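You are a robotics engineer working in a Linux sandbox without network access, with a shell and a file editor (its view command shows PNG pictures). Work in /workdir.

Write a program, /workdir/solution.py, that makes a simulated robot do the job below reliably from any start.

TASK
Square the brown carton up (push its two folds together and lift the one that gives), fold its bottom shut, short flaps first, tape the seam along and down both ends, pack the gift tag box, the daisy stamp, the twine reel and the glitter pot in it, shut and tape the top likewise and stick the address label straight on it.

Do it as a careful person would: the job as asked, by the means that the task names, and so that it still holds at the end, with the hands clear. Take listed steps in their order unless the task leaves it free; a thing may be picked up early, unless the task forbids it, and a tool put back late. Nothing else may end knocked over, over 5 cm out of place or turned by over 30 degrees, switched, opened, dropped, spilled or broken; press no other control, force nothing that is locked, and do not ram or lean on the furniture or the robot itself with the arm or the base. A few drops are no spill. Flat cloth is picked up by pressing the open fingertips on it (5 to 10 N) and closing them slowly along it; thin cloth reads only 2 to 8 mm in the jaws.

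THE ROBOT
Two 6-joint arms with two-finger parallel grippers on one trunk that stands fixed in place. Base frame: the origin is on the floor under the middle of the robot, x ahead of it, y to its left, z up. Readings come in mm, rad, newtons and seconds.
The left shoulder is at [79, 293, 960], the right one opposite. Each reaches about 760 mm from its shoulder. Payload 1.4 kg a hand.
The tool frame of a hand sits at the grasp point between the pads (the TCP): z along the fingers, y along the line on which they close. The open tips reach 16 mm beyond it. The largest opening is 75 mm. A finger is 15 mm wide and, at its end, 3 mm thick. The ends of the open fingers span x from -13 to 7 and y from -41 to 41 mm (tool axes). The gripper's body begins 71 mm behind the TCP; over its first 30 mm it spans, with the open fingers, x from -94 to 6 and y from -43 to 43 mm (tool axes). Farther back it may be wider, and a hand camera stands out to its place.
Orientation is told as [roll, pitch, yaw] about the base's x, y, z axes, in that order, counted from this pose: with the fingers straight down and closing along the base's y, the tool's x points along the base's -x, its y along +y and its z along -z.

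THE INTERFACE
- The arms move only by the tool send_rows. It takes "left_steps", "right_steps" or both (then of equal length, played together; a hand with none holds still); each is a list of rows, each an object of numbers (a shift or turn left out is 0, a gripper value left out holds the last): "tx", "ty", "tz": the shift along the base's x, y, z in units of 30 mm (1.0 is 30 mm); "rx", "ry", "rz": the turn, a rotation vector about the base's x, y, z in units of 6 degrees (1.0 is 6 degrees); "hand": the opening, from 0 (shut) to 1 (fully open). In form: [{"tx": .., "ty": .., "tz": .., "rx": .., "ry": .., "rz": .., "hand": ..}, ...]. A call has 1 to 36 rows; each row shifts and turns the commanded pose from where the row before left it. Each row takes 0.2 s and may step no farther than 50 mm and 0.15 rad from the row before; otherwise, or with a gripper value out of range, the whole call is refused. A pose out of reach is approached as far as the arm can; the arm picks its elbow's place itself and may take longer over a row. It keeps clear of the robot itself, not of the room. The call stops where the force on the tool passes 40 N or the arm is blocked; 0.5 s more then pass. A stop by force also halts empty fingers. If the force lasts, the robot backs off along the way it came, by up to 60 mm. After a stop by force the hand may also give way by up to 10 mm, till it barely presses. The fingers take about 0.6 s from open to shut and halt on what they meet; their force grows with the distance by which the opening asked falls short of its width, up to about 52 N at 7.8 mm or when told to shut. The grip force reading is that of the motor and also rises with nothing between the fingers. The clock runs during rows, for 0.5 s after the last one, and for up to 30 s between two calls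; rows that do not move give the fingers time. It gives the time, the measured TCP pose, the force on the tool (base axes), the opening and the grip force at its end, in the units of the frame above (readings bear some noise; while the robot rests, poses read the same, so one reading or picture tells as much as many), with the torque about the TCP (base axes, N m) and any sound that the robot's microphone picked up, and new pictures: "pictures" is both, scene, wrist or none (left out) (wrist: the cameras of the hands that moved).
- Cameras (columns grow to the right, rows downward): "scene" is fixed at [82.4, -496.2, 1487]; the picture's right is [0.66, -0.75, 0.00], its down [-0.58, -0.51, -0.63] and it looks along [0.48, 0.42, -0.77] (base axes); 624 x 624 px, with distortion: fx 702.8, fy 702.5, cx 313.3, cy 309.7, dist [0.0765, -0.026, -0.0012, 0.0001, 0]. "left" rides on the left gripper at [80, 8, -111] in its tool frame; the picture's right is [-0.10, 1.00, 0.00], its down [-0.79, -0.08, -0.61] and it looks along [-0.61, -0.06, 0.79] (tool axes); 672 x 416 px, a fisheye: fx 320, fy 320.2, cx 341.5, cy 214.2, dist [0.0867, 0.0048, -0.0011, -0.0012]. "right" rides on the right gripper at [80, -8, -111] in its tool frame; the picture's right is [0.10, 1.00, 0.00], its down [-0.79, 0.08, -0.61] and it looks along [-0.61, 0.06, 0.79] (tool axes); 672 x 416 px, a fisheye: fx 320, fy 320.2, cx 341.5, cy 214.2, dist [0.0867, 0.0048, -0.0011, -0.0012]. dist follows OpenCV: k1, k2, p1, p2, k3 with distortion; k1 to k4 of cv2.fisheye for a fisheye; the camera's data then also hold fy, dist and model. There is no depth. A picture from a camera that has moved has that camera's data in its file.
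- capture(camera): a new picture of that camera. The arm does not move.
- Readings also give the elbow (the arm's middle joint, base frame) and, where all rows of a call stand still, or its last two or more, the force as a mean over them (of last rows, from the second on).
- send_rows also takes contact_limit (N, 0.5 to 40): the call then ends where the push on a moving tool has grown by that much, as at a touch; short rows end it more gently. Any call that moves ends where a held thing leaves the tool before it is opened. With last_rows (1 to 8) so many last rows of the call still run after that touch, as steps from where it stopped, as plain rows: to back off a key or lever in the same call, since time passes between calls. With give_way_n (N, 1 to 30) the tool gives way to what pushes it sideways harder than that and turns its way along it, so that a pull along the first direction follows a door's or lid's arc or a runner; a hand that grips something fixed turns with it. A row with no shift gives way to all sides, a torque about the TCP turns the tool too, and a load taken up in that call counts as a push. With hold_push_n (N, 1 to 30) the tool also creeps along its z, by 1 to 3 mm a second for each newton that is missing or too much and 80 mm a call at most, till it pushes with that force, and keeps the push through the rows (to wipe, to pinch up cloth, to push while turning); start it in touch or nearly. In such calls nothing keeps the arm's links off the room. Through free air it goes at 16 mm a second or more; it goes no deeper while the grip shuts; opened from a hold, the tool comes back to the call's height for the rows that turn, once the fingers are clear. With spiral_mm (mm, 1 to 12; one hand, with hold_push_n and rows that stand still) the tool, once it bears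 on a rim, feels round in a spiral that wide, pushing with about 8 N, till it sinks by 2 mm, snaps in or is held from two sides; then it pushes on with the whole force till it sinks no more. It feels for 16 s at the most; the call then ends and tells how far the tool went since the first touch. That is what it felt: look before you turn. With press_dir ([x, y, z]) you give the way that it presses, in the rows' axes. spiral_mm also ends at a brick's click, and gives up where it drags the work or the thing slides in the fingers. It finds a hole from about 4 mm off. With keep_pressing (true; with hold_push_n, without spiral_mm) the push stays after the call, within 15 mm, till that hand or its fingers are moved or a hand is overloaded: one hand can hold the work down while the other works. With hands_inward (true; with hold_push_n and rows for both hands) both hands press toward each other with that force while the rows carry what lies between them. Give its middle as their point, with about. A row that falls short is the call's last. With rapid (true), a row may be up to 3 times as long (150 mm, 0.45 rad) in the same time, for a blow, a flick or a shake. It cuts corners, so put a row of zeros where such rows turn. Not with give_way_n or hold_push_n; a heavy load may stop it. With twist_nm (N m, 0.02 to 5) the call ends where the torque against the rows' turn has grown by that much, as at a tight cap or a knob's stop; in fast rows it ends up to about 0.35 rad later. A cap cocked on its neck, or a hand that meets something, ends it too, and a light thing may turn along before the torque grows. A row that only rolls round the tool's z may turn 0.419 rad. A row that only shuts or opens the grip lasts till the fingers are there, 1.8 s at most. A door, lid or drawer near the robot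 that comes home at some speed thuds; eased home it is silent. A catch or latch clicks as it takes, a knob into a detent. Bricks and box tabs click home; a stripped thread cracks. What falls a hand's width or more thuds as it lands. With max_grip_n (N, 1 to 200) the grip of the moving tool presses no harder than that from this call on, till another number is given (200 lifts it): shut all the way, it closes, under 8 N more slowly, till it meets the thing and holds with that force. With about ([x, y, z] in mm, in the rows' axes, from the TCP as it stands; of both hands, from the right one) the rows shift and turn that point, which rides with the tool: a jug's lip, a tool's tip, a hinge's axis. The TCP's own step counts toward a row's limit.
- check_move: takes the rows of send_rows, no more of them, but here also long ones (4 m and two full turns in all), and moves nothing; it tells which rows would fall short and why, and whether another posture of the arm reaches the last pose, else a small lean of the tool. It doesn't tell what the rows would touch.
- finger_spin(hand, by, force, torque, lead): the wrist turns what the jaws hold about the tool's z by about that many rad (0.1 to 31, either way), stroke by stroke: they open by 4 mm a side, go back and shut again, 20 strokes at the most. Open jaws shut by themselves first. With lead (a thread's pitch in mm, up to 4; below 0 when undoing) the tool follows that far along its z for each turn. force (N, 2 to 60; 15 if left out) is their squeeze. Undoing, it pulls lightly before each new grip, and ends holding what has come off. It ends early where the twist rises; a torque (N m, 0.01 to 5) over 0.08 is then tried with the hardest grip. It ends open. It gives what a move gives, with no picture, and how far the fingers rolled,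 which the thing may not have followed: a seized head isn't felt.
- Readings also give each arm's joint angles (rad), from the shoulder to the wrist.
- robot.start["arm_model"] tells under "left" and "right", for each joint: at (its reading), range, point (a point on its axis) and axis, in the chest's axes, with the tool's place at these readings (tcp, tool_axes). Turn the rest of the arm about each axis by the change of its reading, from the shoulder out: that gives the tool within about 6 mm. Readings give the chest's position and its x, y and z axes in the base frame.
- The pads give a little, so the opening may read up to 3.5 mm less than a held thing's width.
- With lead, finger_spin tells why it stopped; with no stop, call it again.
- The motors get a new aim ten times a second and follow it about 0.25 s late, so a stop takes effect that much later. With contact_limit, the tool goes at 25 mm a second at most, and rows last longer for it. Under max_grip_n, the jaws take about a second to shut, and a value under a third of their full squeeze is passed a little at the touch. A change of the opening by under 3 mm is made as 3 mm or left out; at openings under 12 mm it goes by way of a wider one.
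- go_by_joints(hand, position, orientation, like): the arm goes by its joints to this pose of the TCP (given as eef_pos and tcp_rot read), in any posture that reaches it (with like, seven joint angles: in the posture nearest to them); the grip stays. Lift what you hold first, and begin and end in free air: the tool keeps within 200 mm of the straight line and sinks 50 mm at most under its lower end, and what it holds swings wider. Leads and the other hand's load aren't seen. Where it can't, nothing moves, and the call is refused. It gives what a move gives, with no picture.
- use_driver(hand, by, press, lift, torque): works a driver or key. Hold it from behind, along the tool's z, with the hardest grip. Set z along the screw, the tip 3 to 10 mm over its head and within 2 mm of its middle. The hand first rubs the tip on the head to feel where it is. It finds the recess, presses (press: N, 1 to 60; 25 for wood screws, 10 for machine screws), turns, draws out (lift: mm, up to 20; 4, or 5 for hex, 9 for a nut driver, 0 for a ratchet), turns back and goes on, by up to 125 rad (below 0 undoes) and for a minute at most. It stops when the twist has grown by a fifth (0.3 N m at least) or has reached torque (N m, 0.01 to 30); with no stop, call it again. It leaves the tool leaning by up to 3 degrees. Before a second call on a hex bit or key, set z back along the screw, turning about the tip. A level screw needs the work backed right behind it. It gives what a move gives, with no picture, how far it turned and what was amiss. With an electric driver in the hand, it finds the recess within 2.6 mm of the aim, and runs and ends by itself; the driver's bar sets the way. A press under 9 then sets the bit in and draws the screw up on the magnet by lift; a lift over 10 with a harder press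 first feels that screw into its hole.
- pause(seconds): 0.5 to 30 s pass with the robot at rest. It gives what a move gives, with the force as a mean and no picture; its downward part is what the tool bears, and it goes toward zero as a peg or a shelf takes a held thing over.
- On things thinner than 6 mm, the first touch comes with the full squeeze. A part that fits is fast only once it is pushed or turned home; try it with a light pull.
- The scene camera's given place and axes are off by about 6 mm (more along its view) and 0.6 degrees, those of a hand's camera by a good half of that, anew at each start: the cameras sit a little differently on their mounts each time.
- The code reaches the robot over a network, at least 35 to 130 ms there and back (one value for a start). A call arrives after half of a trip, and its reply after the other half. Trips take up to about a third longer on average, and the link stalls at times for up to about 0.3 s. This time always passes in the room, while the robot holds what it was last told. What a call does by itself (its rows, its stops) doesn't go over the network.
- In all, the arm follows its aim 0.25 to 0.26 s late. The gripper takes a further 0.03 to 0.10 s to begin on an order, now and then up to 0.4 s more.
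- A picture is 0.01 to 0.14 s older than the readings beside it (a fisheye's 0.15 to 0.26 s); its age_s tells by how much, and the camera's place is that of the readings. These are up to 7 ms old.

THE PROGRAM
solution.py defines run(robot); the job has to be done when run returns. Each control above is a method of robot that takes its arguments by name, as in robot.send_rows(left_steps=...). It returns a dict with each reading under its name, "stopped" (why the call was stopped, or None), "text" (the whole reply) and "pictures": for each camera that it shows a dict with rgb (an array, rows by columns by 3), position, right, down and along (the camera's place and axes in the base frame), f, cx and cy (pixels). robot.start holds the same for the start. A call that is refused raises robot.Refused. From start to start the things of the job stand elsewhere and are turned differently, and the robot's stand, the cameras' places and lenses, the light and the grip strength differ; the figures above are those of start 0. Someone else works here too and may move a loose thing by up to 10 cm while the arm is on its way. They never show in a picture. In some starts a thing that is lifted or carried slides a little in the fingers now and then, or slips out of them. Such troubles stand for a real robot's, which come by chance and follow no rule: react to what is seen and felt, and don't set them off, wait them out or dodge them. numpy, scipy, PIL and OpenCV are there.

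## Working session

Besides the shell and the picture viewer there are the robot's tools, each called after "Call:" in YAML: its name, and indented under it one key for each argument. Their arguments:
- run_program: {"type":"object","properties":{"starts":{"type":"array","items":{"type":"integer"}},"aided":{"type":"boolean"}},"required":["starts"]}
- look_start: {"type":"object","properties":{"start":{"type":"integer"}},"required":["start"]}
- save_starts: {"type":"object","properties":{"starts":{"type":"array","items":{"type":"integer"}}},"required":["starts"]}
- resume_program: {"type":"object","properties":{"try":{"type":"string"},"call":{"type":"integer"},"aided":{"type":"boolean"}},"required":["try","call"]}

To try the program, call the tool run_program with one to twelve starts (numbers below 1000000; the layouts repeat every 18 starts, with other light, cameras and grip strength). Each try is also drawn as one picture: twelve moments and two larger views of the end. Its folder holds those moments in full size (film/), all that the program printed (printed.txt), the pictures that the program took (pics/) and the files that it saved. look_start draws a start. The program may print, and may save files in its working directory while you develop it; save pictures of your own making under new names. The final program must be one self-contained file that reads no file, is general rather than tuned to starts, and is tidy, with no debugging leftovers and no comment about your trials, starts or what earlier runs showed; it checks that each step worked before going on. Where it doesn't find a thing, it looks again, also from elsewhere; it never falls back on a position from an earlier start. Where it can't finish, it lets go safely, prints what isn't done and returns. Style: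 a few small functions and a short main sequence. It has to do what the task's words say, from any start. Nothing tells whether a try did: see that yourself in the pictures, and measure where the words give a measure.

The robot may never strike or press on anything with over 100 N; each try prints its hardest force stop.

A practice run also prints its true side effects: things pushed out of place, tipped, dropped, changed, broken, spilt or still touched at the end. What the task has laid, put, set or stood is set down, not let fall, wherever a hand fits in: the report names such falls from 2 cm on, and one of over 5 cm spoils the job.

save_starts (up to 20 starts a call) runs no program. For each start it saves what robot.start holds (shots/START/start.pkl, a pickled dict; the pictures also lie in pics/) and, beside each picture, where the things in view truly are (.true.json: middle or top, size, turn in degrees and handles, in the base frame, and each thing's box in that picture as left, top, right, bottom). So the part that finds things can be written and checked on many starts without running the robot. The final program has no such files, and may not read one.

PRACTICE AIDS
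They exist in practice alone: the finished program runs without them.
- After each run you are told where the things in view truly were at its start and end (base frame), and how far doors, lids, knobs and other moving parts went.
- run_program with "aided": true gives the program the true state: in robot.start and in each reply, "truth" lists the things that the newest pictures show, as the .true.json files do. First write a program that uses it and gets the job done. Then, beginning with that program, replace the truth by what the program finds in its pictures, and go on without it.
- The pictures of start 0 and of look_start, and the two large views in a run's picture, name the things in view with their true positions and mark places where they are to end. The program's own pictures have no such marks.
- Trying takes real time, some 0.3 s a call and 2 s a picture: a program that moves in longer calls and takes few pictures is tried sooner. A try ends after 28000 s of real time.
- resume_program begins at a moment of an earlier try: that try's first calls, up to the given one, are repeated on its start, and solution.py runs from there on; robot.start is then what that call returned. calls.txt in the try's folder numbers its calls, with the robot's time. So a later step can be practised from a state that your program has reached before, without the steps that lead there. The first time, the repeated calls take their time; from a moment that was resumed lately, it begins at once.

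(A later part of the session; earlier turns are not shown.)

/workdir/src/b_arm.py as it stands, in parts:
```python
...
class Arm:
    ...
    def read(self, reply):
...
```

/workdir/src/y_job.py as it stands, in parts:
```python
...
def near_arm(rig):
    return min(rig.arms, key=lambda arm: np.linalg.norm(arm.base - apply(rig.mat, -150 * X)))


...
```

```bash
cd /workdir; cat src/g_gun.py src/h_pack.py src/i_label.py
```

```text
# ---------------------------------------------------------------- the tape gun

ROLLER, ROLL = vec(142, -48, 0), vec(37, 12, 0)
GUN = vec(*[[x, -16, 0, 19] for x in range(-140, -20, 25)], *[[37 + 28 * np.cos(a), 12 + 28 * np.sin(a), 0, 32] for a in np.arange(7) * 0.9],
          [100, 0, 0, 27], [120, -30, 14, 14], [120, -30, -14, 14], [142, -48, 14, 13], [142, -48, -14, 13])


def gun_grip(at, lean, side):
    """The hand's pose on the handle, in the gun's frame: leaning toward the roll, the camera on the roll's side or not."""
    return pose((at, -16, -6), facing(turn(Y, -lean) @ -Z, side * X))


WORK_GRIP = gun_grip(-42, 0, 1)


def gun_on_seam(y, z, degrees):
    """The gun's pose in the carton's frame, with its roller at y, z and its nose pointing at an angle from the seam."""
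    nose = turn(X, degrees) @ Y
    R = np.column_stack([nose, np.cross(nose, X), -X])
    return pose(vec(0, y, z) - R @ ROLLER, R)


def hold_gun(arm, grip):
    """Tells the arm that it holds the gun by this grip."""
    arm.load, arm.grip, arm.taken_at = "gun", grip, arm.goal
    arm.held = np.column_stack([apply(inv(grip), GUN[:, :3]), GUN[:, 3]])
    arm.weight, arm.weight_at, arm.point = 4.0, apply(inv(grip), (25, 0, 0)), apply(inv(grip), ROLLER)


def gun_room(rig, guns):
    """How far the gun in these poses stays from other things, and its weight from the table's edge."""
    bodies = (guns[..., None, :, :] @ pose(GUN[:, :3]))[..., :3, 3]
    gaps = distances(bodies, rig.fixtures(*rig.carton.blocks(), but=("table", "gun"))) - GUN[:, 3]
    return np.minimum(gaps.min(-1), apply(inv(rig.mat), bodies)[..., 5:, 0].min(-1) - TABLE_EDGE - 5)


def gun_berths(rig):
    """Places for the lying gun from which the hand can take it for work, and what each costs."""
    grid = itertools.product(range(-230, 101, 15), range(-420, -139, 20), range(-135, 136, 15))
    places = rig.mat @ np.array([flat_pose(*numbers, 29) for numbers in grid]) @ pose(-WORK_GRIP[:3, 3] * (1, 1, 0))
    places = places[gun_room(rig, places) > 12]
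    marks = rate(rig.right, pose(vec(0, 60)[:, None] * Z) @ (places @ WORK_GRIP)[:, None], rig.fixtures(but=["gun"]), 0.7)
    inward = (inv(rig.mat) @ places[:, None] @ pose(GUN[:, :3]))[..., 1, 3].max(1) + MAT[1] + 30
    costs = np.array([gap(rig.places["gun"], place) @ (0.04, 0.04) for place in places]) + np.maximum(inward, 0) / 10 - np.minimum(marks, 4)
    order = np.argsort(costs + 999 * (marks < 1))[:min(120, (marks >= 1).sum())]
    rig.expect(len(order), "there is no place from which the tape gun can be taken")
    return places[order], costs[order]


def take_gun(rig, way_to):
    """Takes the gun by its handle, on a way that depends on its place. Returns that way."""
    arm = rig.right
    way = reach_for(rig, arm, "gun", way_to, 0.7)
    rig.move({arm: way[1]}, speed=15, within=1.5)
    rig.grip({arm: 0}, rows=6)
    note("gun width", arm.width)
    rig.expect(19 < arm.width < 26, "the fingers missed the tape gun's handle")
    hold_gun(arm, inv(rig.places.pop("gun")) @ way[1])
    return way


def swing_gun(rig, places, costs):
    """Takes the lying gun with the camera behind it, and slides it to the best of these places."""
    arm = rig.right
    grips = np.array([gun_grip(at, lean, -1) for at in (-70, -95, -120) for lean in range(0, 61, 15)])

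    def way_to(start):
        guns = np.array([slide(start, place, (0, 0, 0, 0.33, 0.67, 1, 1, 1)) for place in places])
        paths = pose(vec(60, 0, 8, 8, 8, 8, 0, 50)[:, None] * Z) @ guns[:, None] @ grips[:, None]
        tight = 5 * np.maximum(8 - gun_room(rig, guns[:, 3:6]).min(1), 0)
        return rig.choose(arm, paths.reshape(-1, 8, 4, 4), rig.carton.blocks(), 0.7, ((costs + tight)[:, None] - grips[:, 0, 3] / 10).ravel(), ["gun"])

    way = take_gun(rig, way_to)
    rig.go({arm: way[2:-1]}, speed=10)
    rig.move({arm: way[-2]}, speed=6, within=8)
    set_free(rig, arm, 0.7)


def lift_gun(rig):
    take_gun(rig, lambda place: rig.choose(rig.right, pose(vec([60, 0])[..., None] * Z) @ place @ WORK_GRIP, [], 0.7, but=["gun"]))
    rig.move({rig.right: pose(30 * Z) @ rig.right.goal}, speed=10)


def back_wall(rig):
    """Sets the left hand's open fingertips against the left end."""
    arm, carton = rig.left, rig.carton
    leans, yaws, sides = vec(*itertools.product(range(35, 96, 5), (0, -8, 8), (1, -1))).T
    axes = carton.T[:3, :3] @ turn(X, -leans) @ turn(Y, yaws) @ turn(Z, 90 - 90 * sides) @ facing(-Z, Y)
    paths = touch(apply(carton.T, [(0, HALF[1] + out, TOP - 22) for out in (25, 1)]), carton.T[:3, 1], axes[:, None])[0]
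    plan = rig.choose(arm, paths, carton.blocks() + arm_blocks(rig.right), 1, np.abs(leans - 80) / 4 + np.abs(yaws) / 2)
    rig.grip({arm: 1})
    approach(rig, {arm: plan}, 3)
    rig.move({arm: plan[1]}, speed=10, within=2)


def hold_seam(rig):
    """Closes both long flaps with the left hand's fingers, drawing them together toward the seam."""
    arm, carton = rig.left, rig.carton
    lean, y = vec(*itertools.product(range(10, 61, 5), (50, 75))).T
    axes = carton.T[:3, :3] @ turn(X, -lean) @ facing(-Z, Y)
    paths = touch(apply(carton.T, y[:, None, None] * Y + (TOP + vec(72, 35, 15, 0))[:, None] * Z), Z, axes[:, None])[0]
    shut = carton.moved()
    shut.folds.update({(kind, side, 1): 90 for kind, side in PANELS})
    plan = rig.choose(arm, paths, shut.blocks() + arm_blocks(rig.right), 1, weakness(arm, paths[:, -1], 14) + y / 25)
    rig.travel(arm, plan[0], within=2)
    for T, press, opening in zip([*plan[1:], plan[-1]], (2, 5, 7, 11), (1, 0.7, 0.4, 0.3)):
        arm.opening = opening
        rig.work({arm: [(T, -press * Z)]}, most=3)
    carton.folds = shut.folds


def steady(rig, stops, press):
    """Presses the left hand's fingertips on the taped top, clear of the gun's further way."""
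    guns = rig.carton.T @ np.array([gun_on_seam(*stop[:3]) for stop in stops[::2]])
    things = [part for T in guns for part in blocks_of("gun", T) + arm_blocks(rig.right, T @ WORK_GRIP, 0.3)]
    press_top(rig, rig.left, vec(*[(x, y, x / 9) for x in (0, 20, 40, 60) for y in (-60, -30, 0, 30, 60)]), press, things)


def roll(rig, stops, backing=0.0, press=0.0, speed=6):
    """Takes the roller through stops (y, z, the nose's angle, push along y, push along z). The left hand may back the carton and press on it."""
    (left, right), carton = rig.arms, rig.carton
    pushes = vec(*[(0, *stop[3:]) for stop in stops]) @ carton.T[:3, :3].T
    paths = {right: list(zip(rig.choose(right, carton.T @ np.array([[gun_on_seam(*stop[:3]) for stop in stops]]) @ WORK_GRIP, [], 0.3), pushes))}
    if backing:
        paths[left] = [(left.goal, -backing * push * (1, 1, 0) - press * Z) for push in pushes]
    rig.work(paths, speed, within=4, most=3)
    gunlog(rig)


def tape(rig):
    """Runs the gun up the right end, along the seam and down the left end, and cuts the tape there."""
    (left, right), carton = rig.arms, rig.carton
    end, top, low = HALF[1] + 12, TOP + 11, TOP - 48
    rig.travel(right, carton.T @ gun_on_seam(-end - 45, low, 268) @ WORK_GRIP, speed=25)
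    back_wall(rig)
    rig.move({right: carton.T @ gun_on_seam(-end - 10, low, 268) @ WORK_GRIP}, speed=10, within=2)
    roll(rig, [(-end, low, 268, 0, 0), (-end, low, 268, 7, 0), (-end, TOP - 16, 264, 7, 0), (-end, TOP - 14, 264, 0, 0)], 1)
    snap(rig, "wall")
    rig.move({left: pose(25 * carton.T[:3, 1]) @ left.goal}, speed=15)
    glance(rig)
    hold_seam(rig)
    roll(rig, [(-end - 2, TOP + 5, 260, 0, 0), (-end + 8, top + 3, 258, 0, 0), (-98, top, 256, 0, -3), (-95, top, 256, 0, -11)])
    snap(rig, "corner")
    lift_off(rig, left)
    roll(rig, [(y, top, 243 - y / 8, 0.5, -11) for y in (-55, -10, 35, 80)], speed=10)
    snap(rig, "along")
    glance(rig)
    stops = [(80, top, 233, 0, -11), (96, top, 230, 0.5, -9), (104, top, 229, 0.5, -2), (end + 3, top - 3, 228, 0.5, 0), (end + 4, TOP - 14, 226, 0, -0.5),
             (end, TOP - 16, 225, -6, 0), (end, low, 224, -6, -0.5), (end, low, 240, -5, 0), (end, low, 255, -3, 0), (end + 30, low + 10, 255, 0, 0)]
    steady(rig, stops, 25)
    roll(rig, stops[1:5])
    roll(rig, stops[5:7], 0.5, 25)
    snap(rig, "down")
    rig.sounds = ""
    roll(rig, stops[7:9], 0.5, 25)
    note("sounds", rig.sounds)
    roll(rig, stops[9:], 0.5, 25)
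    snap(rig, "cut")
    lift_off(rig, left)


# ---------------------------------------------------------------- the goods

# Name: width, height, whether it is round, and its place on the carton's floor.
GOODS = {"gift tag box": (45, 28, False, (41, 26)), "daisy stamp": (36, 25, False, (-17, 34)),
         "twine reel": (44, 34, True, (-16, -35)), "glitter pot": (40, 34, True, (40, -37))}
PAD, FLOOR = vec(-3, 0, 7), -45.5


def item_grip(name, lean):
    """The hand's pose on a thing, in the thing's frame, leaning so that the camera rises."""
    R = turn(Y, lean) @ DOWN
    return pose((GOODS[name][1] - 8) * Z - R @ PAD, R)


def wide_open(name):
    return (GOODS[name][0] + 24) / 75


def plan_stowing(rig, arm, name):
    """How to lean the hand on a thing, and its way down into the carton, which is hardly longer than the hand."""
    carton, (width, _, _, (x, y)) = rig.carton, GOODS[name]
    options = vec(*itertools.product(range(5, 31, 5), (90, -90), (-10, -5, 0, 5, 10), range(-12, 21, 4), (3, 7)))
    lean, side, yaw, tilt, drop = options.T[..., None]
    shares, heights = vec(0, 0.4, 1, 1, 1), vec(160, 110, 70, 35, 0) + drop + width / 2 * np.abs(np.sin(np.radians(tilt)))
    places = pose(vec(0, y, FLOOR) + x * shares[:, None] * X + heights[..., None] * Z, turn(Y, -tilt * shares - 8 * (1 - shares)) @ turn(Z, side + yaw))
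    paths = carton.T @ places @ item_grip(name, lean)
    inside = [part for other, T in rig.packed.items() for part in blocks_of(other, carton.T @ T)]
    marks = rate(arm, paths, rig.fixtures(*carton.blocks(), *inside), (width + 4) / 75, touching=False)
    k = np.argmax(np.where(marks > 0, marks - drop[:, 0] / 12, marks - 9))
    note("stow", name, options[k])
    return lean[k, 0], rig.adopt(arm, 0, marks[k] + 1, paths[k])


def grips_on(name, place, lean):
    """All ways down to a grip on a thing that stands in this place."""
    grips = place @ pose(R=turn(Z, np.arange(0, 360, 15 if GOODS[name][2] else 180))) @ item_grip(name, np.reshape(lean, (-1, 1)))
    return pose(vec(50, 0)[:, None] * Z) @ grips.reshape(-1, 1, 4, 4)


def plan_pick(rig, arm, name, place, lean):
    return best(arm, grips_on(name, place, lean), rig.fixtures(*rig.carton.blocks(), but=[name]), wide_open(name))


def pick(rig, arm, name, lean):
    way = reach_for(rig, arm, name, lambda place: rig.adopt(arm, *plan_pick(rig, arm, name, place, lean)), wide_open(name))
    rig.move({arm: way[1]}, speed=12, within=1.5)
    rig.grip({arm: 0}, rows=7, max_grip_n=20)
    note("width", name, arm.width)
    rig.expect(abs(arm.width + 1 - GOODS[name][0]) < 4, f"the fingers missed the {name}")
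    arm.load, arm.grip, arm.taken_at, arm.held = name, inv(rig.places.pop(name)) @ way[1], way[1], vec([*PAD[:2], 14, 30])
    rig.move({arm: way[0]}, speed=12)


def carry(rig, arm, way):
    """Takes the thing in a hand to the start of a way, and down it."""
    rig.travel(arm, way[0], speed=30, within=2)
    for T in way[1:]:
        rig.move({arm: T}, speed=10, within=2)
    rig.expect(abs(arm.width + 1 - GOODS[arm.load][0]) < 4, f"the {arm.load} has slipped")


def pass_on(rig, arm, name, lean):
    """The other hand sets a thing down on the mat where this one can take it with this lean."""
    giver, leans = rig.other(arm), vec(-30, -15, 0, 15)
    room = rig.fixtures(*rig.carton.blocks(), but=[name])
    spots = np.array([rig.mat @ flat_pose(x, y, yaw, 0) for x in range(-165, 61, 25) for y in range(-10, 191, 25) for yaw in range(0, 360, 30)])
    spots = spots[distances(spots[:, :3, 3] + 15 * Z, rig.fixtures(*rig.carton.blocks(), but=[name, "table"])) > 55]
    takes = rate(arm, np.array([grips_on(name, spot, lean)[0] for spot in spots]), room, wide_open(name))
    takes = takes.reshape(-1, 2, 6).max(1).repeat(2, 0).ravel()
    lays = pose(vec(50, 2)[:, None] * Z) @ (spots @ item_grip(name, leans[:, None]))[:, :, None]
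    firsts = vec(*[plan_pick(rig, giver, name, rig.places[name], each)[1] for each in leans])
    marks = np.minimum(np.minimum(rate(giver, lays.reshape(-1, 2, 4, 4), room, wide_open(name)).reshape(len(leans), -1), takes), firsts[:, None])
    i, j = np.unravel_index(marks.argmax(), marks.shape)
    way = rig.adopt(giver, 0, marks[i, j], lays[i, j])
    rig.rest(arm)
    pick(rig, giver, name, leans[i])
    carry(rig, giver, way)
    set_free(rig, giver, wide_open(name))


def pack(rig, arm, name):
    lean, way = plan_stowing(rig, arm, name)
    if plan_pick(rig, arm, name, rig.places[name], lean)[1] < 0.5:
        pass_on(rig, arm, name, lean)
    rig.rest(rig.other(arm))
    pick(rig, arm, name, lean)
    carry(rig, arm, way)
    snap(rig, "down")
    arm.unload()
    rig.grip({arm: (GOODS[name][0] + 7) / 75}, max_grip_n=200)
    rig.packed[name] = pose((*GOODS[name][3], FLOOR), turn(Z, 90))
    rig.go({arm: way[-2::-1]}, speed=12)


# ---------------------------------------------------------------- the label

LABEL, PINCHED = vec(57, 38), 13
LABEL_PLACE = pose((31, 0, TOP), turn(Z, -90))


def label_ways(frames, tips, dips):
    """Paths of the fingertips through points of a label's frames, jaws above and below it, and what each costs."""
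    options = vec(*itertools.product(dips, (0, -15, 15), (1, -1)))
    axes = np.array([turn(Y, dip) @ turn(Z, yaw) @ facing(X, side * Y) for dip, yaw, side in options])
    return frames @ tip_at(tips, axes[:, None]), options[:, 0] / 6 + np.abs(options[:, 1]) / 8


def plan_label(rig):
    """The left hand's way to peel the label off its feeder, and its way to lay it on the far half of the top, far end first."""
    arm, end = rig.left, (PINCHED - LABEL[0]) * X
    things = rig.fixtures(*rig.carton.blocks(), but=["label"])
    arc = LABEL[0] * X + turn(Y, vec(50, 50, 35, 20, 10, 3, 3)) @ (end - (LABEL[0] - 2) * X) + vec([0, 0, 20], *[[0, 0, 0]] * 5, [-45, 0, 12])
    takes = label_ways(rig.places["feeder"], end + vec([-35, 0, 0], [0, 0, 0], [-5, 0, 35], [-15, 0, 90]), range(10, 56, 5))
    lays = label_ways(rig.carton.T @ LABEL_PLACE, arc, range(25, 66, 5))
    pairs = [[best(arm, paths[k::6], things, opening, costs[k::6]) for (paths, costs), opening in ((takes, 0.35), (lays, 0.1))] for k in range(6)]
    return [rig.adopt(arm, *plan) for plan in max(pairs, key=lambda pair: pair[0][0] + pair[1][0])]


def lay_label(rig):
    left = rig.left
    rig.grip({left: 0.35})
    for _ in range(3):
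        place = rig.places["label"] = rig.places["feeder"]
        take, lay = plan_label(rig)
        rig.travel(left, take[0], within=1.5)
        if not find(rig, "feeder") or within(place, rig.places["feeder"], 5, 4):
            break
    snap(rig, "label", left)
    rig.move({left: take[1]}, speed=8, within=1.5)
    rig.grip({left: 0}, rows=6)
    note("label width", left.width)
    del rig.places["label"]
    rig.go({left: take[2:]}, speed=6)
    left.held = vec([0, 0, 50, 40], [0, 0, 90, 45])
    rig.travel(left, lay[0], speed=25, within=2)
    left.unload()
    snap(rig, "over")
    rig.go({left: lay[1:-1]}, speed=6)
    press_top(rig, rig.right, vec([LABEL_PLACE[0, 3], -10, 0]), 8, arm_blocks(left))
    rig.grip({left: 0.12})
    rig.move({left: lay[-1]}, speed=5)
    for arm in rig.arms:
        lift_off(rig, arm)


def smooth_down(rig, place):
    """Presses the fingertips on the label all over, place by place."""
    spots = vec(*[(x * (1 if y else -1), y, 0) for y in (-26, 0, 26) for x in np.linspace(48, -48, 7)])
    axes = ORIENTATIONS[touch(Z, Z, ORIENTATIONS)[1] > 0.3]
    paths = touch(apply(place, spots), Z, axes[:, None])[0]
    arm, plan = rig.either({arm: best(arm, paths, rig.around(arm), 0, 8 * axes[:, 2, 2]) for arm in rig.arms})
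    rig.grip({arm: 0})
    rig.travel(arm, pose(12 * Z) @ plan[0], within=2)
    rig.go({arm: [goal for T in plan for goal in (pose(9 * Z) @ T, pose(9 * Z) @ T, T, *[(T, -9 * Z)] * 3, T, pose(9 * Z) @ T)]}, speed=20)
    lift_off(rig, arm)
```

```bash
cd /workdir; cat src/y_job.py src/z_run.py; cat dev/dry.py dev/d1.py dev/common.py
```

```text
# ---------------------------------------------------------------- the job

def spots(rig, ideal, heading_at, height, outline=box(-78, 78, -108, 108), count=14):
    """Free places on the table for the carton, unlike each other, those nearest to an ideal place and heading first."""
    places = apply(rig.mat, [(x, y, 0) for x in range(-170, 101, 10) for y in range(-150, 201, 10)])
    turns = vec(0, -12, 12, -24, 24)
    poses = pose(places[:, None], turn(Z, vec(*map(heading_at, places))[:, None] + turns)).reshape(-1, 4, 4)
    rim = np.concatenate([np.linspace(a, b, 6, endpoint=False) for a, b in zip(outline, np.roll(outline, 1, 0))])
    points = rim @ np.swapaxes(poses[:, :3, :2], 1, 2) + poses[:, None, :3, 3] + 15 * Z
    inside = apply(inv(rig.mat), points)[..., 0] - TABLE_EDGE
    free = (inside.min(1) > -30) & (inside[:, 3::6].min(1) > 8) & (distances(points, rig.fixtures(but=["table"])).min(1) > 25)
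    costs = (np.linalg.norm(places[:, :2] - ideal, axis=1)[:, None] / 40 + np.abs(turns) / 12).ravel()
    chosen = []
    for T in poses[free][np.argsort(costs[free])]:
        if len(chosen) < count and not any(within(T, other, 35, 10) for other in chosen):
            chosen.append(T)
    return [pose(height * Z) @ T for T in chosen]


def near_arm(rig):
    return min(rig.arms, key=lambda arm: np.linalg.norm(arm.base - apply(rig.mat, -150 * X)))


def folding_spots(rig, height):
    arm = near_arm(rig)
    return spots(rig, (400, -80 * arm.sign), lambda place: arm.bearing(place) - 20 * arm.sign, height)


def survey(rig):
    """Finds the things of the job, with the arms out of the way."""
    mat = rig.mat
    rig.places = {"table": mat, "room": mat, "trunk": np.eye(4), "leaflet": mat @ pose(160 * X, turn(Y, 42)),
                  "gun": mat @ pose((0, -320, 29)), "feeder": mat @ pose((70, 310, 75)), "tray": mat @ pose((-105, 320, 0))}
    rig.rest(*rig.arms)
    rig.places["leaflet"] = find_leaflet(rig.look(), mat)
    for name in ("gun", "feeder", "tray", *GOODS):
        rig.places.setdefault(name, rig.places["tray"] @ pose(4 * Z, turn(Z, 90)))
        seek(rig, name)
    rig.places["label"], rig.gun_home = rig.places["feeder"], rig.places["gun"]
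    rig.carton = lying(mat @ pose((-55, 60, 0)), -88)


def seek(rig, name):
    """Finds a thing with the scene camera, or else with the camera of the nearer hand from above."""
    if not find(rig, name):
        middle = rig.places[name][:3, 3]
        arm = min(rig.arms, key=lambda arm: np.linalg.norm(arm.base - middle))
        rig.travel(arm, rig.choose(arm, tip_at(middle + 150 * Z, DOWNWARD)[:, None], [], 1, 10 * DOWNWARD[:, 2, 2]) [0])
        rig.expect(find(rig, name, arm), f"the {name} was not found")
        rig.rest(arm)


def erect(rig):
    def trial(rig, front):
        rig.carton = lying(front, -88)
        open_up(rig)

    locate(rig, shears=[rig.carton.shear, -88])
    if rig.carton.shear < -75:
        front = underside(rig.carton)
        others = spots(rig, (410, -210), lambda _: heading(rig.mat) / 4, 0, box(-127, 127, -180, 180))
        goal = rehearsed(rig, [front] + [T @ pose(75 * Y) for T in others], trial, 0.5)
        if goal is not front:
            drag_flat(rig, goal)
            locate(rig)
        open_up(rig)
        locate(rig, shears=range(-85, -20, 8))
        rig.expect(rig.carton.shear > -75, "the carton did not open")


def stand(rig):
    locate(rig)
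    if abs(rig.carton.T[2, 2]) < 0.5:
        stand_up(rig, rehearsed(rig, [T @ pose(R=turn(Z, -rig.carton.shear / 3)) for T in folding_spots(rig, HALF[2] + FLAP)], stand_up))


def fold_both_shorts(rig):
    """Folds the short flaps that are still up, the far hand's first."""
    for side in near_arm(rig).sign * np.array((1, -1)):
        if rig.carton.folds["short", side, 1] < 76:
            fold_short(rig, side)
            locate(rig, [("short", side)])
            rig.expect(rig.carton.folds["short", side, 1] >= 76, "a short flap sprang back")


def square_up(rig):
    def trial(rig, spot):
        square(rig, spot)
        fold_both_shorts(rig)

    locate(rig, shears=[rig.carton.shear + more for more in (0, -12, 12)])
    if abs(rig.carton.shear) > 5:
        square(rig, rehearsed(rig, folding_spots(rig, HALF[2] + FLAP), trial))
        locate(rig, shears=range(-24, 17, 8))
        rig.expect(abs(rig.carton.shear) < 5, "the carton did not stay square")


def fold_shorts(rig):
    def trial(rig, spot):
        shift(rig, spot)
        fold_both_shorts(rig)

    locate(rig)
    options = folding_spots(rig, rig.carton.T[2, 3] - TABLE)
    shift(rig, rehearsed(rig, [rig.carton.T] * within(rig.carton.T, options[0], 80, 30) + options, trial))
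    locate(rig)
    fold_both_shorts(rig)


def ready_gun(rig):
    """Turns the lying gun so that the hand can take it for work."""
    swing_gun(rig, *gun_berths(rig))
    rig.rest(rig.right)
    seek(rig, "gun")


def fold_both_longs(rig):
    for side in (1, -1):
        if rig.carton.folds["long", side, 1] < 22:
            bend_long(rig, side)
            locate(rig, [("long", side)])
    press_long(rig)


def run_tape(rig):
    lift_gun(rig)
    tape(rig)
    put_back(rig, rig.right)
    rig.rest(rig.right)


def fold_longs(rig):
    def trial(rig, spot):
        shift(rig, spot)
        rig.carton.T = spot
        fold_both_longs(rig)
        run_tape(rig)
        if rig.packed:
            lay_label(rig)

    locate(rig)
    if min(rig.carton.folds["long", side, 1] for side in (1, -1)) < 20:
        shift(rig, rehearsed(rig, spots(rig, (455, -120), lambda place: rig.right.bearing(place) + 27, rig.carton.T[2, 3] - TABLE), trial, 0.8))
        locate(rig)
    fold_both_longs(rig)
    locate(rig, [("long", 1), ("long", -1)])
    rig.expect(min(rig.carton.folds["long", side, 1] for side in (1, -1)) > 40, "a long flap sprang back")


def taped(rig):
    """Whether the seam shows tape from end to end."""
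    view = rig.look()
    seam = view.sample(np.float32(coloured(view, (15, 45), (0.62, 1))), apply(rig.carton.T, [[(x, y, TOP) for x in (-10, 10)] for y in range(-95, 96, 10)]))
    note("taped", seam.mean())
    return seam.mean() > 0.7


def tape_end(rig):
    locate(rig)
    run_tape(rig)
    locate(rig)
    rig.expect(rig.robot is None or taped(rig), "the tape does not cover the seam")


def upright(rig, spot):
    stand_up(rig, flat_pose(*spot[:2, 3], heading(spot) + 180, TABLE + TOP))
    rig.carton.T = rig.carton.T @ pose(R=turn(Z, 180))


def turn_over(rig):
    def trial(rig, spot):
        tip_over(rig, spot)
        upright(rig, spot)

    locate(rig)
    if rig.carton.folds["long", 1, 1] > 45:
        rig.turning_spot = rehearsed(rig, spots(rig, (470, -90), lambda place: rig.right.bearing(place) + 42, 78, box(-60, 135, -108, 108)), trial, 0.5)
        tip_over(rig, rig.turning_spot)
        locate(rig)
    if abs(rig.carton.T[2, 2]) < 0.5:
        upright(rig, rig.turning_spot)


def pack_goods(rig):
    def trial(rig, spot):
        shift(rig, spot)
        for name in [name for name in GOODS if name not in rig.packed]:
            pack(rig, near_arm(rig), name)

    arm = near_arm(rig)
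    locate(rig)
    if not rig.packed:
        shift(rig, rehearsed(rig, spots(rig, (425, -215 * arm.sign), arm.bearing, TOP), trial, 0.8))
    for name in [name for name in GOODS if name not in rig.packed]:
        locate(rig)
        find(rig, name)
        pack(rig, arm, name)


def return_gun(rig):
    offsets = list(itertools.product((0, -15, 15), (0, -15, 15), (0, -12, 12)))
    swing_gun(rig, np.array([rig.gun_home @ flat_pose(*offset, 0) for offset in offsets]), np.abs(offsets).sum(1) / 5)
    rig.rest(rig.right)
    seek(rig, "gun")
    rig.expect(within(rig.places["gun"], rig.gun_home, 40, 24), "the tape gun is not back in its place")


def stick_label(rig):
    locate(rig)
    seek(rig, "feeder")
    lay_label(rig)
    locate(rig)
    rig.places["label"] = rig.carton.T @ LABEL_PLACE
    rig.expect(find(rig, "label", reach=60), "the label is not on the carton")
    note("label at", apply(inv(rig.carton.T), rig.places["label"][:3, 3]), heading(inv(rig.carton.T) @ rig.places["label"]))
    smooth_down(rig, rig.places.pop("label"))
    snap(rig, "labelled")


STEPS = [("measure the cameras and arms", calibrate), ("find the things", survey), ("open the carton", erect), ("stand it up", stand),
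         ("square it", square_up), ("fold the bottom's short flaps", fold_shorts), ("ready the tape gun", ready_gun),
         ("fold the bottom's long flaps", fold_longs), ("tape the bottom", tape_end), ("turn the carton over", turn_over),
         ("pack the goods", pack_goods), ("fold the top's short flaps", fold_shorts), ("fold the top's long flaps", fold_longs),
         ("tape the top", tape_end), ("stick the label on", stick_label), ("put the tape gun back", return_gun)]


def withdraw(rig):
    """Sets down what the hands hold, lets go and takes the arms out of the way."""
    for arm in rig.arms:
        try:
            arm.accept()
            if arm.load and arm.width > 10:
                put_back(rig, arm)
            elif arm.load:
                rig.places[arm.load] = flat_pose(*(arm.goal @ inv(arm.grip))[:2, 3], 0, TABLE + 29 * (arm.load == "gun"))
            arm.unload()
            rig.grip({arm: min(arm.width / 75 + 0.3, 1)}, max_grip_n=200)
            if rig.places:
                rig.move({arm: lifted(arm.goal)}, speed=15)
                rig.rest(arm)
        except Trouble as trouble:
            print(f"The {arm.side} arm could not withdraw: {trouble}.")


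def persist(rig, step, tries=3):
    """Does a step, and begins it anew if something goes wrong. Tells whether it was done."""
    for _ in range(tries):
        try:
            step(rig)
            return True
        except Trouble as trouble:
            print(f"Trouble: {trouble}.")
            troubled(rig, trouble)
            withdraw(rig)
    return False


def run(robot):
    rig = Rig(robot)
    for k, (_, step) in enumerate(STEPS):
        if not persist(rig, step):
            print("Not done:", ", ".join(words for words, _ in STEPS[k:]) + ".")
            return
    print("The carton is packed, taped and labelled.")
"""Kinematic rehearsal of the job's steps in all layouts."""
from common import *
import time,traceback
g=load();globals().update({k:v for k,v in g.items() if k[:2]!='__'})
LAY=pickle.load(open('/workdir/dev/layouts.pkl','rb'))
def true_layout(s):
    d=dict(LAY[s]);t=truth(s)
    mat=d['mat']
    off=vec(-10,-2,0)
    def P(n,z,dy=90):
        return flat_pose(*(vec(*t[n]['centre'])+off)[:2],heading(mat)+wrap(t[n]['yaw']+dy-heading(mat),180),z)
    if 'address label' in t: d['label']=P('address label',815)
    else: d['label']=mat@pose((80,310,75))
    if 'picking tray' in t: d['tray']=P('picking tray',740)
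    else: d['tray']=mat@pose((-100,320,0))
    return d
LOG=[];VERB=[False]
class Dry(Rehearsal):
    def adopt(s,arm,merit,mark,path):
        if s.top: LOG.append('%s%.0f'%(arm.side[0],mark)+'!'*int(mark<0))
        if VERB[0]: print('     ','' if s.top else '   (trial)',sys._getframe(1).f_code.co_name,sys._getframe(2).f_code.co_name,arm.side,'%.1f %.1f'%(merit,mark))
        return path if s.top else Rehearsal.adopt(s,arm,merit,mark,path)
    def expect(s,fact,words):
        if not fact and 'no place' in words: raise Trouble(words)
    def travel(s,arm,goal,things=(),**k):
        try: Rehearsal.travel(s,arm,goal,things)
        except Trouble:
            if VERB[0]: print('      NOWAY',arm.side,sys._getframe(1).f_code.co_name,sys._getframe(2).f_code.co_name)
            if not s.top: raise
            LOG.append('NOWAY'+arm.side[0]+'!');arm.goal=goal
def trial(rig,least):
    t=Dry(rig,least);t.top=False;return t
def note(*a):
    if a[0]=='rehearsed': LOG.append('<%s:%s>'%(a[2][0] if a[2] else '',a[3]))
    if a[0]=='strength' and VERB[0]: print(a)
g['note']=note;g['Rehearsal']=trial
for n in ('snap','brief','gunlog','located','noted'): g[n]=lambda *a,**k:None
def setup(s):
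    d=true_layout(s)
    rig=Dry.__new__(Dry);rig.robot=None;rig.top=True;rig.worst=99;rig.least=-2.5
    rig.left,rig.right=rig.arms=Arm('left'),Arm('right');rig.mat=mat=d['mat'];rig.packed={};rig.sounds=''
    for a in rig.arms: a.goal=a.aim=a.reading=pose((270,-a.sign*300,1010),turn(Y,-15)@DOWN);a.q=a.wanted=a.joints(a.goal)[0];a.width=40
    rig.places={"table":mat,"room":mat,"trunk":np.eye(4),"leaflet":d['leaflet']@pose(-10*X,turn(Y,42)),"gun":d['gun'],"feeder":d['label'],"label":d['label'],"tray":d['tray']}
    rig.places.update({n:d['tray']@pose((x,y,4),turn(Z,90)) for n,(x,y) in zip(GOODS,((42,38),(-42,-42),(-42,42),(42,-47)))})
    rig.gun_home=d['gun'];rig.carton=lying(flat_pose(*d['flat'][:2,3],heading(d['flat'])),-88)
    rig.rest(*rig.arms)
    return rig
Arm.accept=lambda s:None
def fmt(T): return '(%.0f,%.0f,%.0f)'%(T[0,3],T[1,3],heading(T))
def main(job):
    ss=[int(x) for x in sys.argv[1].split(',')] if len(sys.argv)>1 and sys.argv[1]!='all' else range(18)
    VERB[0]=len(sys.argv)>2 and sys.argv[2]=='v'
    def one(s):
        LOG.clear();rig=setup(s);t=time.time()
        try: job(rig,s)
        except Trouble as e: LOG.append('TROUBLE '+str(e))
        print(s,' '.join(LOG),'cpu%.0f'%(time.time()-t),flush=True)
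    ss=list(ss)
    if len(ss)>1 and os.fork()==0:
        for s in ss[1::2]: one(s)
        os._exit(0)
    for s in (ss[::2] if len(ss)>1 else ss): one(s)
    if len(ss)>1: os.wait()
from dry import *
def job(rig,s):
    first,last=int(os.environ.get('FROM',2)),int(os.environ.get('TO',99))
    if first>2: vars(rig).update(pickle.load(open(f'/tmp/dry_{s}_{first}.pkl','rb')))
    for k,(words,fn) in enumerate(STEPS):
        if first<=k<=last:
            pickle.dump(vars(rig),open(f'/tmp/dry_{s}_{k}.pkl','wb'))
            LOG.append(f'|{k}{fn.__name__}');t=time.time()
            if VERB[0]: print('  ',words)
            fn(rig)
            LOG.append(fmt(inv(rig.mat)@rig.places['gun'] if 'gun' in fn.__name__ else rig.carton.T)*(k in(4,6,7,9,10,11,12))+('t%.0f'%(time.time()-t))*(time.time()-t>20))
    pickle.dump(vars(rig),open(f'/tmp/dry_{s}_{last+1}.pkl','wb'))
main(job)
import sys,glob,pickle,json,os
sys.path.insert(0,'/workdir')
def load(*parts):
    import types
    m=sys.modules['job']=types.ModuleType('job');g=m.__dict__
    for f in sorted(glob.glob('/workdir/src/*.py')):
        if not parts or os.path.basename(f)[0] in parts:
            exec(compile(open(f).read(),f,'exec'),g)
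    return g
import numpy as np,cv2
def start(s): return pickle.load(open(f'/workdir/shots/{s}/start.pkl','rb'))
def truth(s):
    seen={}
    for c in ['scene','left','right']:
        for t in json.load(open(f'/workdir/shots/{s}/pics/000_{c}.true.json'))['things']: seen[t['name']]=t
    return seen
def pic(path):
    d=json.load(open(path[:-4]+'.json')); d['rgb']=cv2.imread(path)[...,::-1].copy(); return d
def save(name,im,f=1):
    if im.ndim==2: im=np.dstack([im]*3)
    if f!=1: im=cv2.resize(im,None,fx=f,fy=f,interpolation=cv2.INTER_CUBIC if f>1 else cv2.INTER_AREA)
    cv2.imwrite('/workdir/v/'+name+'.png',np.clip(im,0,255).astype(np.uint8)[...,::-1])
def grid(ims,cols):
    h=max(i.shape[0] for i in ims);w=max(i.shape[1] for i in ims)
    ims=[np.pad(i if i.ndim==3 else np.dstack([i]*3),((0,h-i.shape[0]),(0,w-i.shape[1]),(0,0))) for i in ims]
    while len(ims)%cols: ims.append(ims[0]*0)
    return np.vstack([np.hstack(ims[i:i+cols]) for i in range(0,len(ims),cols)])
np.set_printoptions(precision=2,suppress=True,linewidth=160)
def lastrun(): return sorted(glob.glob('/workdir/runs/*'),key=os.path.getmtime)[-1]
def snapview(View,run,k):
    d=lastrun() if run=='last' else '/workdir/runs/'+run
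    s=pickle.load(open(sorted(glob.glob(d+'/s_*.pkl'))[k],'rb')); v=View.__new__(View); v.__dict__.update(s['view']); v.info=s; return v
```

```bash
cd /workdir; cat dev/harness.py; cat lg.sh dev/sheet.py
```

```text
# ---- development harness
import pickle, json, os, time, traceback
np.set_printoptions(precision=1, suppress=True, linewidth=200)
import sys, types, base64, io
MOD = sys.modules['job'] = types.ModuleType('job')
for _n, _c in list(globals().items()):
    if isinstance(_c, type) and _c.__module__ == __name__:
        _c.__module__ = 'job'; setattr(MOD, _n, _c)
class Counted:
    def __init__(self, robot, n=0):
        self._r, self.n, self.start, self.Refused, self.last, self.t = robot, n, robot.start, robot.Refused, robot.start, 0
        self.shots = []
    def __getattr__(self, name):
        f = getattr(self._r, name)
        def g(**kw):
            self.n += 1
            r = f(**kw)
            self.last = r; self.t = r.get('t', self.t)
            with open('trace.txt', 'a') as o:
                o.write(f"{self.n} t={self.t} {name} {[(k, len(v) if 'steps' in k else v) for k, v in kw.items()]} stopped={r.get('stopped')} " + ' '.join(f"{s[0].upper()} {r.get(s+'_eef_pos')} F{r.get(s+'_wrist_force')} w{r.get(s+'_gripper_width')}" for s in ('left', 'right') if s+'_steps' in kw) + ' ' + ' | '.join(l for l in r['text'].split('\n') if not any(l.startswith(w) for w in ('t:', 'left_', 'right_', 'chest', 'left joints allow', 'right joints allow', 'taken'))) + '\n')
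            return r
        return g
ROBOT = [None]
def note(*a):
    with open('log.txt', 'a') as o:
        print(f'[{ROBOT[0].n}]', *a, file=o)
def checkpoint(rig, name):
    r, rig.robot = rig.robot, None
    reply, rig.reply = rig.reply, None
    pickle.dump((r.n, rig), open(f'ck_{name}.pkl', 'wb'))
    rig.robot, rig.reply = r, reply
    note('CHECKPOINT', name, 't', r.t)
def begin(robot):
    if not CK:
        ROBOT[0] = Counted(robot)
        return Rig(ROBOT[0])
    n, rig = pickle.loads(base64.b64decode(CK))
    rig.robot = ROBOT[0] = Counted(robot, n)
    rig.take(robot.pause(seconds=0.5)); ROBOT[0].n += 1
    return rig
def things(rig):
    return {t['name'].replace('brown carton ', ''): t for t in rig.robot.last.get('truth', [])}
def snap(rig, name, arm=None):
    v = rig.look(arm)
    k = len([f for f in os.listdir('.') if f.startswith('s_') and f.endswith('.png')])
    cv2.imwrite(f's_{k:02d}_{name}.png', v.rgb[..., ::-1])
    T = things(rig)
    pickle.dump(dict(view=v.__dict__, truth=T, arms={a.side: (a.now(), a.q, a.width) for a in rig.arms}), open(f's_{k:02d}_{name}.pkl', 'wb'))
    c = T.get('brown carton')
    note(name, (c['centre'], c['yaw'], c['tilt']) if c else '', ' '.join(f"{''.join(w[0] for w in n.split()[:2])}{t['now']:.0f}" for n, t in sorted(T.items(), key=lambda i: i[0].split()[1:]) if 'now' in t),
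         '| L', apply(rig.left.now(), TIP), rig.left.force, 'R', apply(rig.right.now(), TIP), rig.right.force)
    return v

def state(rig, name):
    rig.take(rig.robot.pause(seconds=0.5))
    T = things(rig); c = T.get('brown carton')
    note(name, (c['centre'], c['yaw'], c['tilt']) if c else '', ' '.join(f"{''.join(w[0] for w in n.split()[:2])}{t['now']:.1f}" for n, t in sorted(T.items(), key=lambda i: i[0].split()[1:]) if 'now' in t),
         '| L', apply(rig.left.now(), TIP), np.array(rig.reply['left_mean force']), 'R', apply(rig.right.now(), TIP), np.array(rig.reply['right_mean force']))
def wall(rig):
    T = things(rig)
    return T['left wall']['now'] if 'left wall' in T else T['right wall']['now'] if 'right wall' in T else 180 - T['back wall']['now']

def joints_log(rig):
    out=[]
    for a in rig.arms:
        fr=a.frames(a.q); p=fr[-1][:3,3]; F=np.array(rig.reply.get(a.side+'_mean force',a.force)); M=np.array(rig.reply[a.side+'_torque'])
        tau=[(f[:3,:3]@ax)@(np.cross((p-f[:3,3])/1000,F)+M) for f,ax in zip(fr,AXES)]
        out.append((a.side,a.joints(a.aim)[0]-a.q,np.array(tau)))
    with open('joints.pkl','ab') as o: pickle.dump(out,o)

OFFSET=vec(-9,-2,0)
def furnish_dev(rig):
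    m=rig.mat
    rig.room=dict(table=[block(m,(-245,-900,-200),(500,640,0))],wall=[block(m,(-1500,630,-700),(700,900,1500))],
      trunk=[block(np.eye(4),(-300,-400,0),(150,400,900)),block(np.eye(4),(-900,-900,1380),(1200,900,1900))],
      leaflet=[block(m@pose((160,0,0),turn(Y,42)),(0,-230,0),(150,230,360))],
      feeder=[block(flat_pose(596,103,0),(-85,-62,0),(62,62,78))],tray=[block(flat_pose(371,123,0),(-92,-92,0),(92,92,14)),block(flat_pose(371,123,0),(-72,-72,0),(72,72,40))],
      cloth=[block(m,(70,400,0),(330,630,130))],bin=[block(m,(130,-700,0),(400,-430,100))],
      gun=[block(flat_pose(446,-527,0),(-155,-30,0),(-20,0,48)),block(flat_pose(446,-527,0),(-30,-62,0),(155,67,58))])
def upgrade(rig):
    fresh=Arm('left')
    for a in rig.arms:
        for k,v in fresh.__dict__.items(): a.__dict__.setdefault(k,v)
def true_carton(rig):
    """Frame from the truth: x from the back wall to the front wall."""
    T=things(rig); return {k:vec(*T[k]['centre'])+OFFSET for k in ('brown carton','back wall','left wall','right wall') if k in T}

def weigh(rig, arm, n=2):
    T, out = arm.goal, []
    for dz in (20, -20) * n:
        rig.follow({arm: [pose((0, 0, dz)) @ T, T]}, speed=10)
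        rig.take(rig.robot.pause(seconds=1)); out.append(np.r_[rig.reply[arm.side + '_mean force'], np.array(rig.reply[arm.side + '_torque']) * 100])
    return np.mean(out, 0)
def true_gun(rig):
    g = things(rig).get('blue tape gun')
    return g and (g['centre'], g['yaw'], g['tilt'], g.get('handles'))
def aim_camera(rig, arm, target, far=220, things=(), prefer=None):
    mount = inv(arm.reading) @ View(rig.robot.capture(camera=arm.side)['pictures'][arm.side]).told
    look = ORIENTATIONS @ mount[:3, :3] @ unit(vec(0, -0.45, 1))
    Ts = pose(target - look * far - ORIENTATIONS @ mount[:3, 3], ORIENTATIONS)
    marks = rate(arm, Ts[:, None], rig.around(arm, *things), touching=False)
    best = np.argmax(np.where(marks > 3, look @ unit(vec(*prefer)) + marks / 200, -9))
    rig.travel(arm, Ts[best], things)
def truth_front(rig):
    rig.look(); T = things(rig); c = T['brown carton']
    a = wall(rig) if any('wall' in k for k in T) else 90
    return flat_pose(*(vec(*c['centre']) + OFFSET)[:2], c['yaw'] + 90), a - 90
def truth_frame(rig):
    """Sets the standing carton's frame and shear from the truth."""
    F, shear = truth_front(rig)
    z = things(rig)['brown carton']['centre'][2]
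    rig.carton.T, rig.carton.shear = pose((z - TABLE) * Z) @ F @ pose(turn(Z, shear) @ X * 76.75), shear
    note('carton', rig.carton.T[:3, 3], heading(rig.carton.T).round(1), round(shear, 1))
def brief(rig, *more):
    T = things(rig); c = T.get('brown carton')
    note(*([c['centre'], c['yaw'], c['tilt']] if c else []), ' '.join(f"{''.join(w[0] for w in n.split()[:2])}{t['now']:.0f}" for n, t in sorted(T.items(), key=lambda i: i[0].split()[1:]) if 'now' in t and abs(t['now']) > 2 and n not in ('right wall', 'back wall')), *more)
def gunlog(rig, name, g2):
    R = rig.right; G = R.now() @ inv(g2); t = things(rig).get('blue tape gun'); C = inv(rig.carton.T)
    note(name, 'roller', apply(C @ G, ROLLER), 'gun err', t and vec(*t['centre']) + OFFSET - G[:3, 3], t and t['tilt'], 'F', R.force, rig.left.force, 'new', [(n, x['centre'], x.get('size')) for n, x in things(rig).items() if 'tape' in n and 'gun' not in n], rig.reply.get('sound'))
def heard(rig):
    return ''.join(l[6:] for l in rig.reply['text'].split('\n') if l.startswith('heard:'))
def gunlog(rig, name, g2):
    R = rig.right; G = inv(rig.carton.T) @ R.now() @ inv(g2); c = things(rig).get('brown carton')
    note(name, 'roller', apply(G, ROLLER), 'th %.0f' % (np.degrees(np.arctan2(G[2, 0], G[1, 0])) % 360), 'F', R.force, c and (c['centre'], c['yaw'], c['tilt']), heard(rig))
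def roll_to(rig, g2, y, z, th, fy, fz, left=None, speed=6):
    C = rig.carton.T; L, R = rig.arms
    paths = {R: [(C @ gun_on_seam(y, z, th) @ g2, C[:3, :3] @ vec(0, fy, fz))]}
    if left is not None: paths[L] = [(L.goal, C[:3, :3] @ vec(0, -0.6 * fy, -left))]
    s = rig.follow(paths, speed=speed)
    gunlog(rig, f'({y},{z},{th},{fy},{fz}){s or ""}', g2)
def locate_truth(rig, carton):
    rig.look(); T = things(rig); c = T['brown carton']; p = vec(*c['centre']) + OFFSET; old = carton.T
    if abs(old[2, 2]) > 0.7:
        h = heading(old) + wrap(c['yaw'] + 90 - heading(old), 180)
        shear = carton.shear if not any('wall' in k for k in T) else wall(rig) - 90
        if carton.folds['long', 1, -1] > 45 or carton.folds['short', 1, 1] > 45 and abs(shear) > 10: shear = 0
        carton.T = min([flat_pose(*p[:2], h, p[2]) @ pose(turn(Z, shear) @ X * 76.75 * s) for s in (1, -1)], key=lambda F: gap(F, old)[0]); carton.shear = shear
    else:
        h0 = np.degrees(np.arctan2(-old[0, 1], old[1, 1])); h = h0 + wrap(c['yaw'] + 90 - h0, 180)
        carton.T = pose((*p[:2], old[2, 3]), turn(Z, h - h0) @ old[:3, :3])
    note('locate', carton.T[:3, 3], 'h %.1f shear %.1f' % (heading(carton.T), carton.shear), 'moved %.1f %.1f' % gap(old, carton.T), 'tilt', c['tilt'])
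if 'locate' not in globals(): locate = locate_truth
def truth_goods(rig):
    rig.look(); T = things(rig)
    return {n: flat_pose(*(vec(*T[n]['centre']) + OFFSET)[:2], T[n]['yaw'], T[n]['foot_top_z'][0]) for n in GOODS if n in T}
def stage(rig, name):
    """Whether a stage has still to be run; saves a checkpoint before it."""
    done = rig.__dict__.setdefault('done', [])
    if name in done: return False
    checkpoint(rig, name); done.append(name)
    if name == STOP: raise SystemExit
    return True
def things_of(rig, name):
    t = things(rig).get(name)
    return t and (t['centre'], t['yaw'], t['tilt'])
#!/bin/bash
d=$(ls -dt /workdir/runs/* | head -1); echo $d
if [ "$1" = f ]; then sed 's/array//g' $d/log.txt; else sed 's/ [lrbf]b-\?[0-9.]\+//g; s/array//g' $d/log.txt; fi | sed 's/  */ /g; s/\[ /[/g; s/\.0,/,/g' | cut -c1-420
from common import *
import re
d=sorted(glob.glob('/workdir/runs/*'),key=os.path.getmtime)[-1] if sys.argv[1]=='last' else '/workdir/runs/'+sys.argv[1]
fs=sorted(glob.glob(d+'/s_*.png'))
sel=sys.argv[2] if len(sys.argv)>2 else ''
if sel: fs=[fs[int(i)] for i in sel.split(',') if int(i)<len(fs)]
crop=[int(x) for x in sys.argv[3].split(',')] if len(sys.argv)>3 else [60,100,540,580]
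size=int(sys.argv[4]) if len(sys.argv)>4 else 380
cols=int(sys.argv[5]) if len(sys.argv)>5 else 4
ims=[]
for f in fs:
    im=cv2.imread(f)[...,::-1]
    if im.shape[0]==624: im=im[crop[1]:crop[3],crop[0]:crop[2]]
    im=cv2.resize(im,(size,int(size*im.shape[0]/im.shape[1])),interpolation=cv2.INTER_AREA if size<im.shape[1] else cv2.INTER_CUBIC)
    cv2.putText(im,os.path.basename(f)[2:-4],(3,14),0,.5,(255,255,0),1);ims.append(im)
save('a',grid(ims,cols));print(d)
```

```bash
cd /workdir/dev; sed -i 's/a.width=40$/a.width=40;a.force=np.zeros(3)/' dry.py; time OMP_NUM_THREADS=1 timeout 550 python3 d1.py 16 v 2>&1 | tail -60
```

```text
         (trial) choose open_up right 106.1 6.1
         (trial) choose open_up left 100.2 0.2
         (trial) choose open_up right 106.0 6.0
         (trial) choose open_up left 100.2 0.2
('strength', np.float64(15.0), np.float64(20.0))
         (trial) choose open_up right 106.3 6.3
         (trial) choose open_up left 100.2 0.2
         (trial) choose open_up right 105.1 5.1
         (trial) choose open_up left 100.2 0.2
         (trial) choose open_up right 106.5 6.5
         (trial) choose open_up left 100.2 0.2
         (trial) choose open_up right 102.3 2.3
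         (trial) choose open_up left 100.2 0.2
         (trial) choose open_up right 106.6 6.6
         (trial) choose open_up left 100.2 0.2
         (trial) choose open_up right 95.3 3.3
         (trial) choose open_up left 100.2 0.2
         (trial) choose open_up right 105.8 5.8
         (trial) choose open_up left 100.2 0.2
         (trial) choose open_up right -11.4 -10.2
         (trial) choose open_up right -5.3 -4.5
       either drag_flat right 107.9 7.9
       choose open_up right 106.0 6.0
       choose open_up left 100.2 0.2
('strength', np.float64(15.0), np.float64(20.0))
   stand it up
         (trial) either stand_up right 98.9 3.4
       either stand_up right 98.9 3.4
   square it
         (trial) square trial left 95.8 3.8
         (trial) square trial right 99.4 5.8
Traceback (most recent call last):
  File "/workdir/dev/d1.py", line 13, in <module>
    main(job)
    ~~~~^^^^^
  File "/workdir/dev/dry.py", line 62, in main
    for s in (ss[::2] if len(ss)>1 else ss): one(s)
                                             ~~~^^^
  File "/workdir/dev/dry.py", line 55, in one
    try: job(rig,s)
         ~~~^^^^^^^
  File "/workdir/dev/d1.py", line 10, in job
    fn(rig)
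    ~~^^^^^
  File "/workdir/src/y_job.py", line 95, in square_up
    square(rig, rehearsed(rig, folding_spots(rig, HALF[2] + FLAP), trial))
                ~~~~~~~~~^^^^^^^^^^^^^^^^^^^^^^^^^^^^^^^^^^^^^^^^^^^^^^^^
  File "/workdir/src/c_rig.py", line 203, in rehearsed
    step(trial, option)
    ~~~~^^^^^^^^^^^^^^^
  File "/workdir/src/y_job.py", line 91, in trial
    fold_both_shorts(rig)
    ~~~~~~~~~~~~~~~~^^^^^
  File "/workdir/src/y_job.py", line 83, in fold_both_shorts
    fold_short(rig, side)
    ~~~~~~~~~~^^^^^^^^^^^
  File "/workdir/src/f_c_fold.py", line 161, in fold_short
    carton, arm, other = rig.carton, rig.arms[side < 0], rig.arms[side > 0]
                                     ~~~~~~~~^^^^^^^^^^
TypeError: tuple indices must be integers or slices, not numpy.bool
real	0m6.631s
user	0m6.437s
sys	0m0.172s
```

```bash
cd /workdir; python3 - <<'E'
import re
p='src/y_job.py';s=open(p).read()
s=s.replace("for side in near_arm(rig).sign * np.array((1, -1)):","for side in (near_arm(rig).sign, -near_arm(rig).sign):")
s=s.replace("trial, 0.5)\n        if goal is not front","trial, 0.1)\n        if goal is not front")
open(p,'w').write(s)
E
cd dev; time OMP_NUM_THREADS=1 timeout 550 python3 d1.py 16 v 2>&1 | tail -70
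```

```text
   open the carton
         (trial) choose open_up right 103.3 3.3
         (trial) choose open_up left 100.2 0.2
('strength', np.float64(13.0), np.float64(20.0))
       choose open_up right 103.3 3.3
       choose open_up left 100.2 0.2
('strength', np.float64(13.0), np.float64(20.0))
   stand it up
         (trial) either stand_up left 96.9 3.6
       either stand_up left 96.9 3.6
   square it
         (trial) square trial left 95.8 3.8
         (trial) square trial right 99.4 5.8
         (trial) either hold right 103.8 9.3
         (trial) sweep fold_short left 76.1 2.7
         (trial) either hold left 105.0 11.4
         (trial) sweep fold_short right 74.5 3.3
       square square_up left 95.8 3.8
       square square_up right 99.4 5.8
   fold the bottom's short flaps
Traceback (most recent call last):
  File "/workdir/dev/d1.py", line 13, in <module>
    main(job)
    ~~~~^^^^^
  File "/workdir/dev/dry.py", line 62, in main
    for s in (ss[::2] if len(ss)>1 else ss): one(s)
                                             ~~~^^^
  File "/workdir/dev/dry.py", line 55, in one
    try: job(rig,s)
         ~~~^^^^^^^
  File "/workdir/dev/d1.py", line 10, in job
    fn(rig)
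    ~~^^^^^
  File "/workdir/src/y_job.py", line 107, in fold_shorts
    shift(rig, rehearsed(rig, [rig.carton.T] * within(rig.carton.T, options[0], 80, 30) + options, trial))
                              ~~~~~~~~~~~~~~~^~~~~~~~~~~~~~~~~~~~~~~~~~~~~~~~~~~~~~~~~~
TypeError: can't multiply sequence by non-int of type 'numpy.bool'
real	0m5.521s
user	0m5.405s
sys	0m0.108s
```

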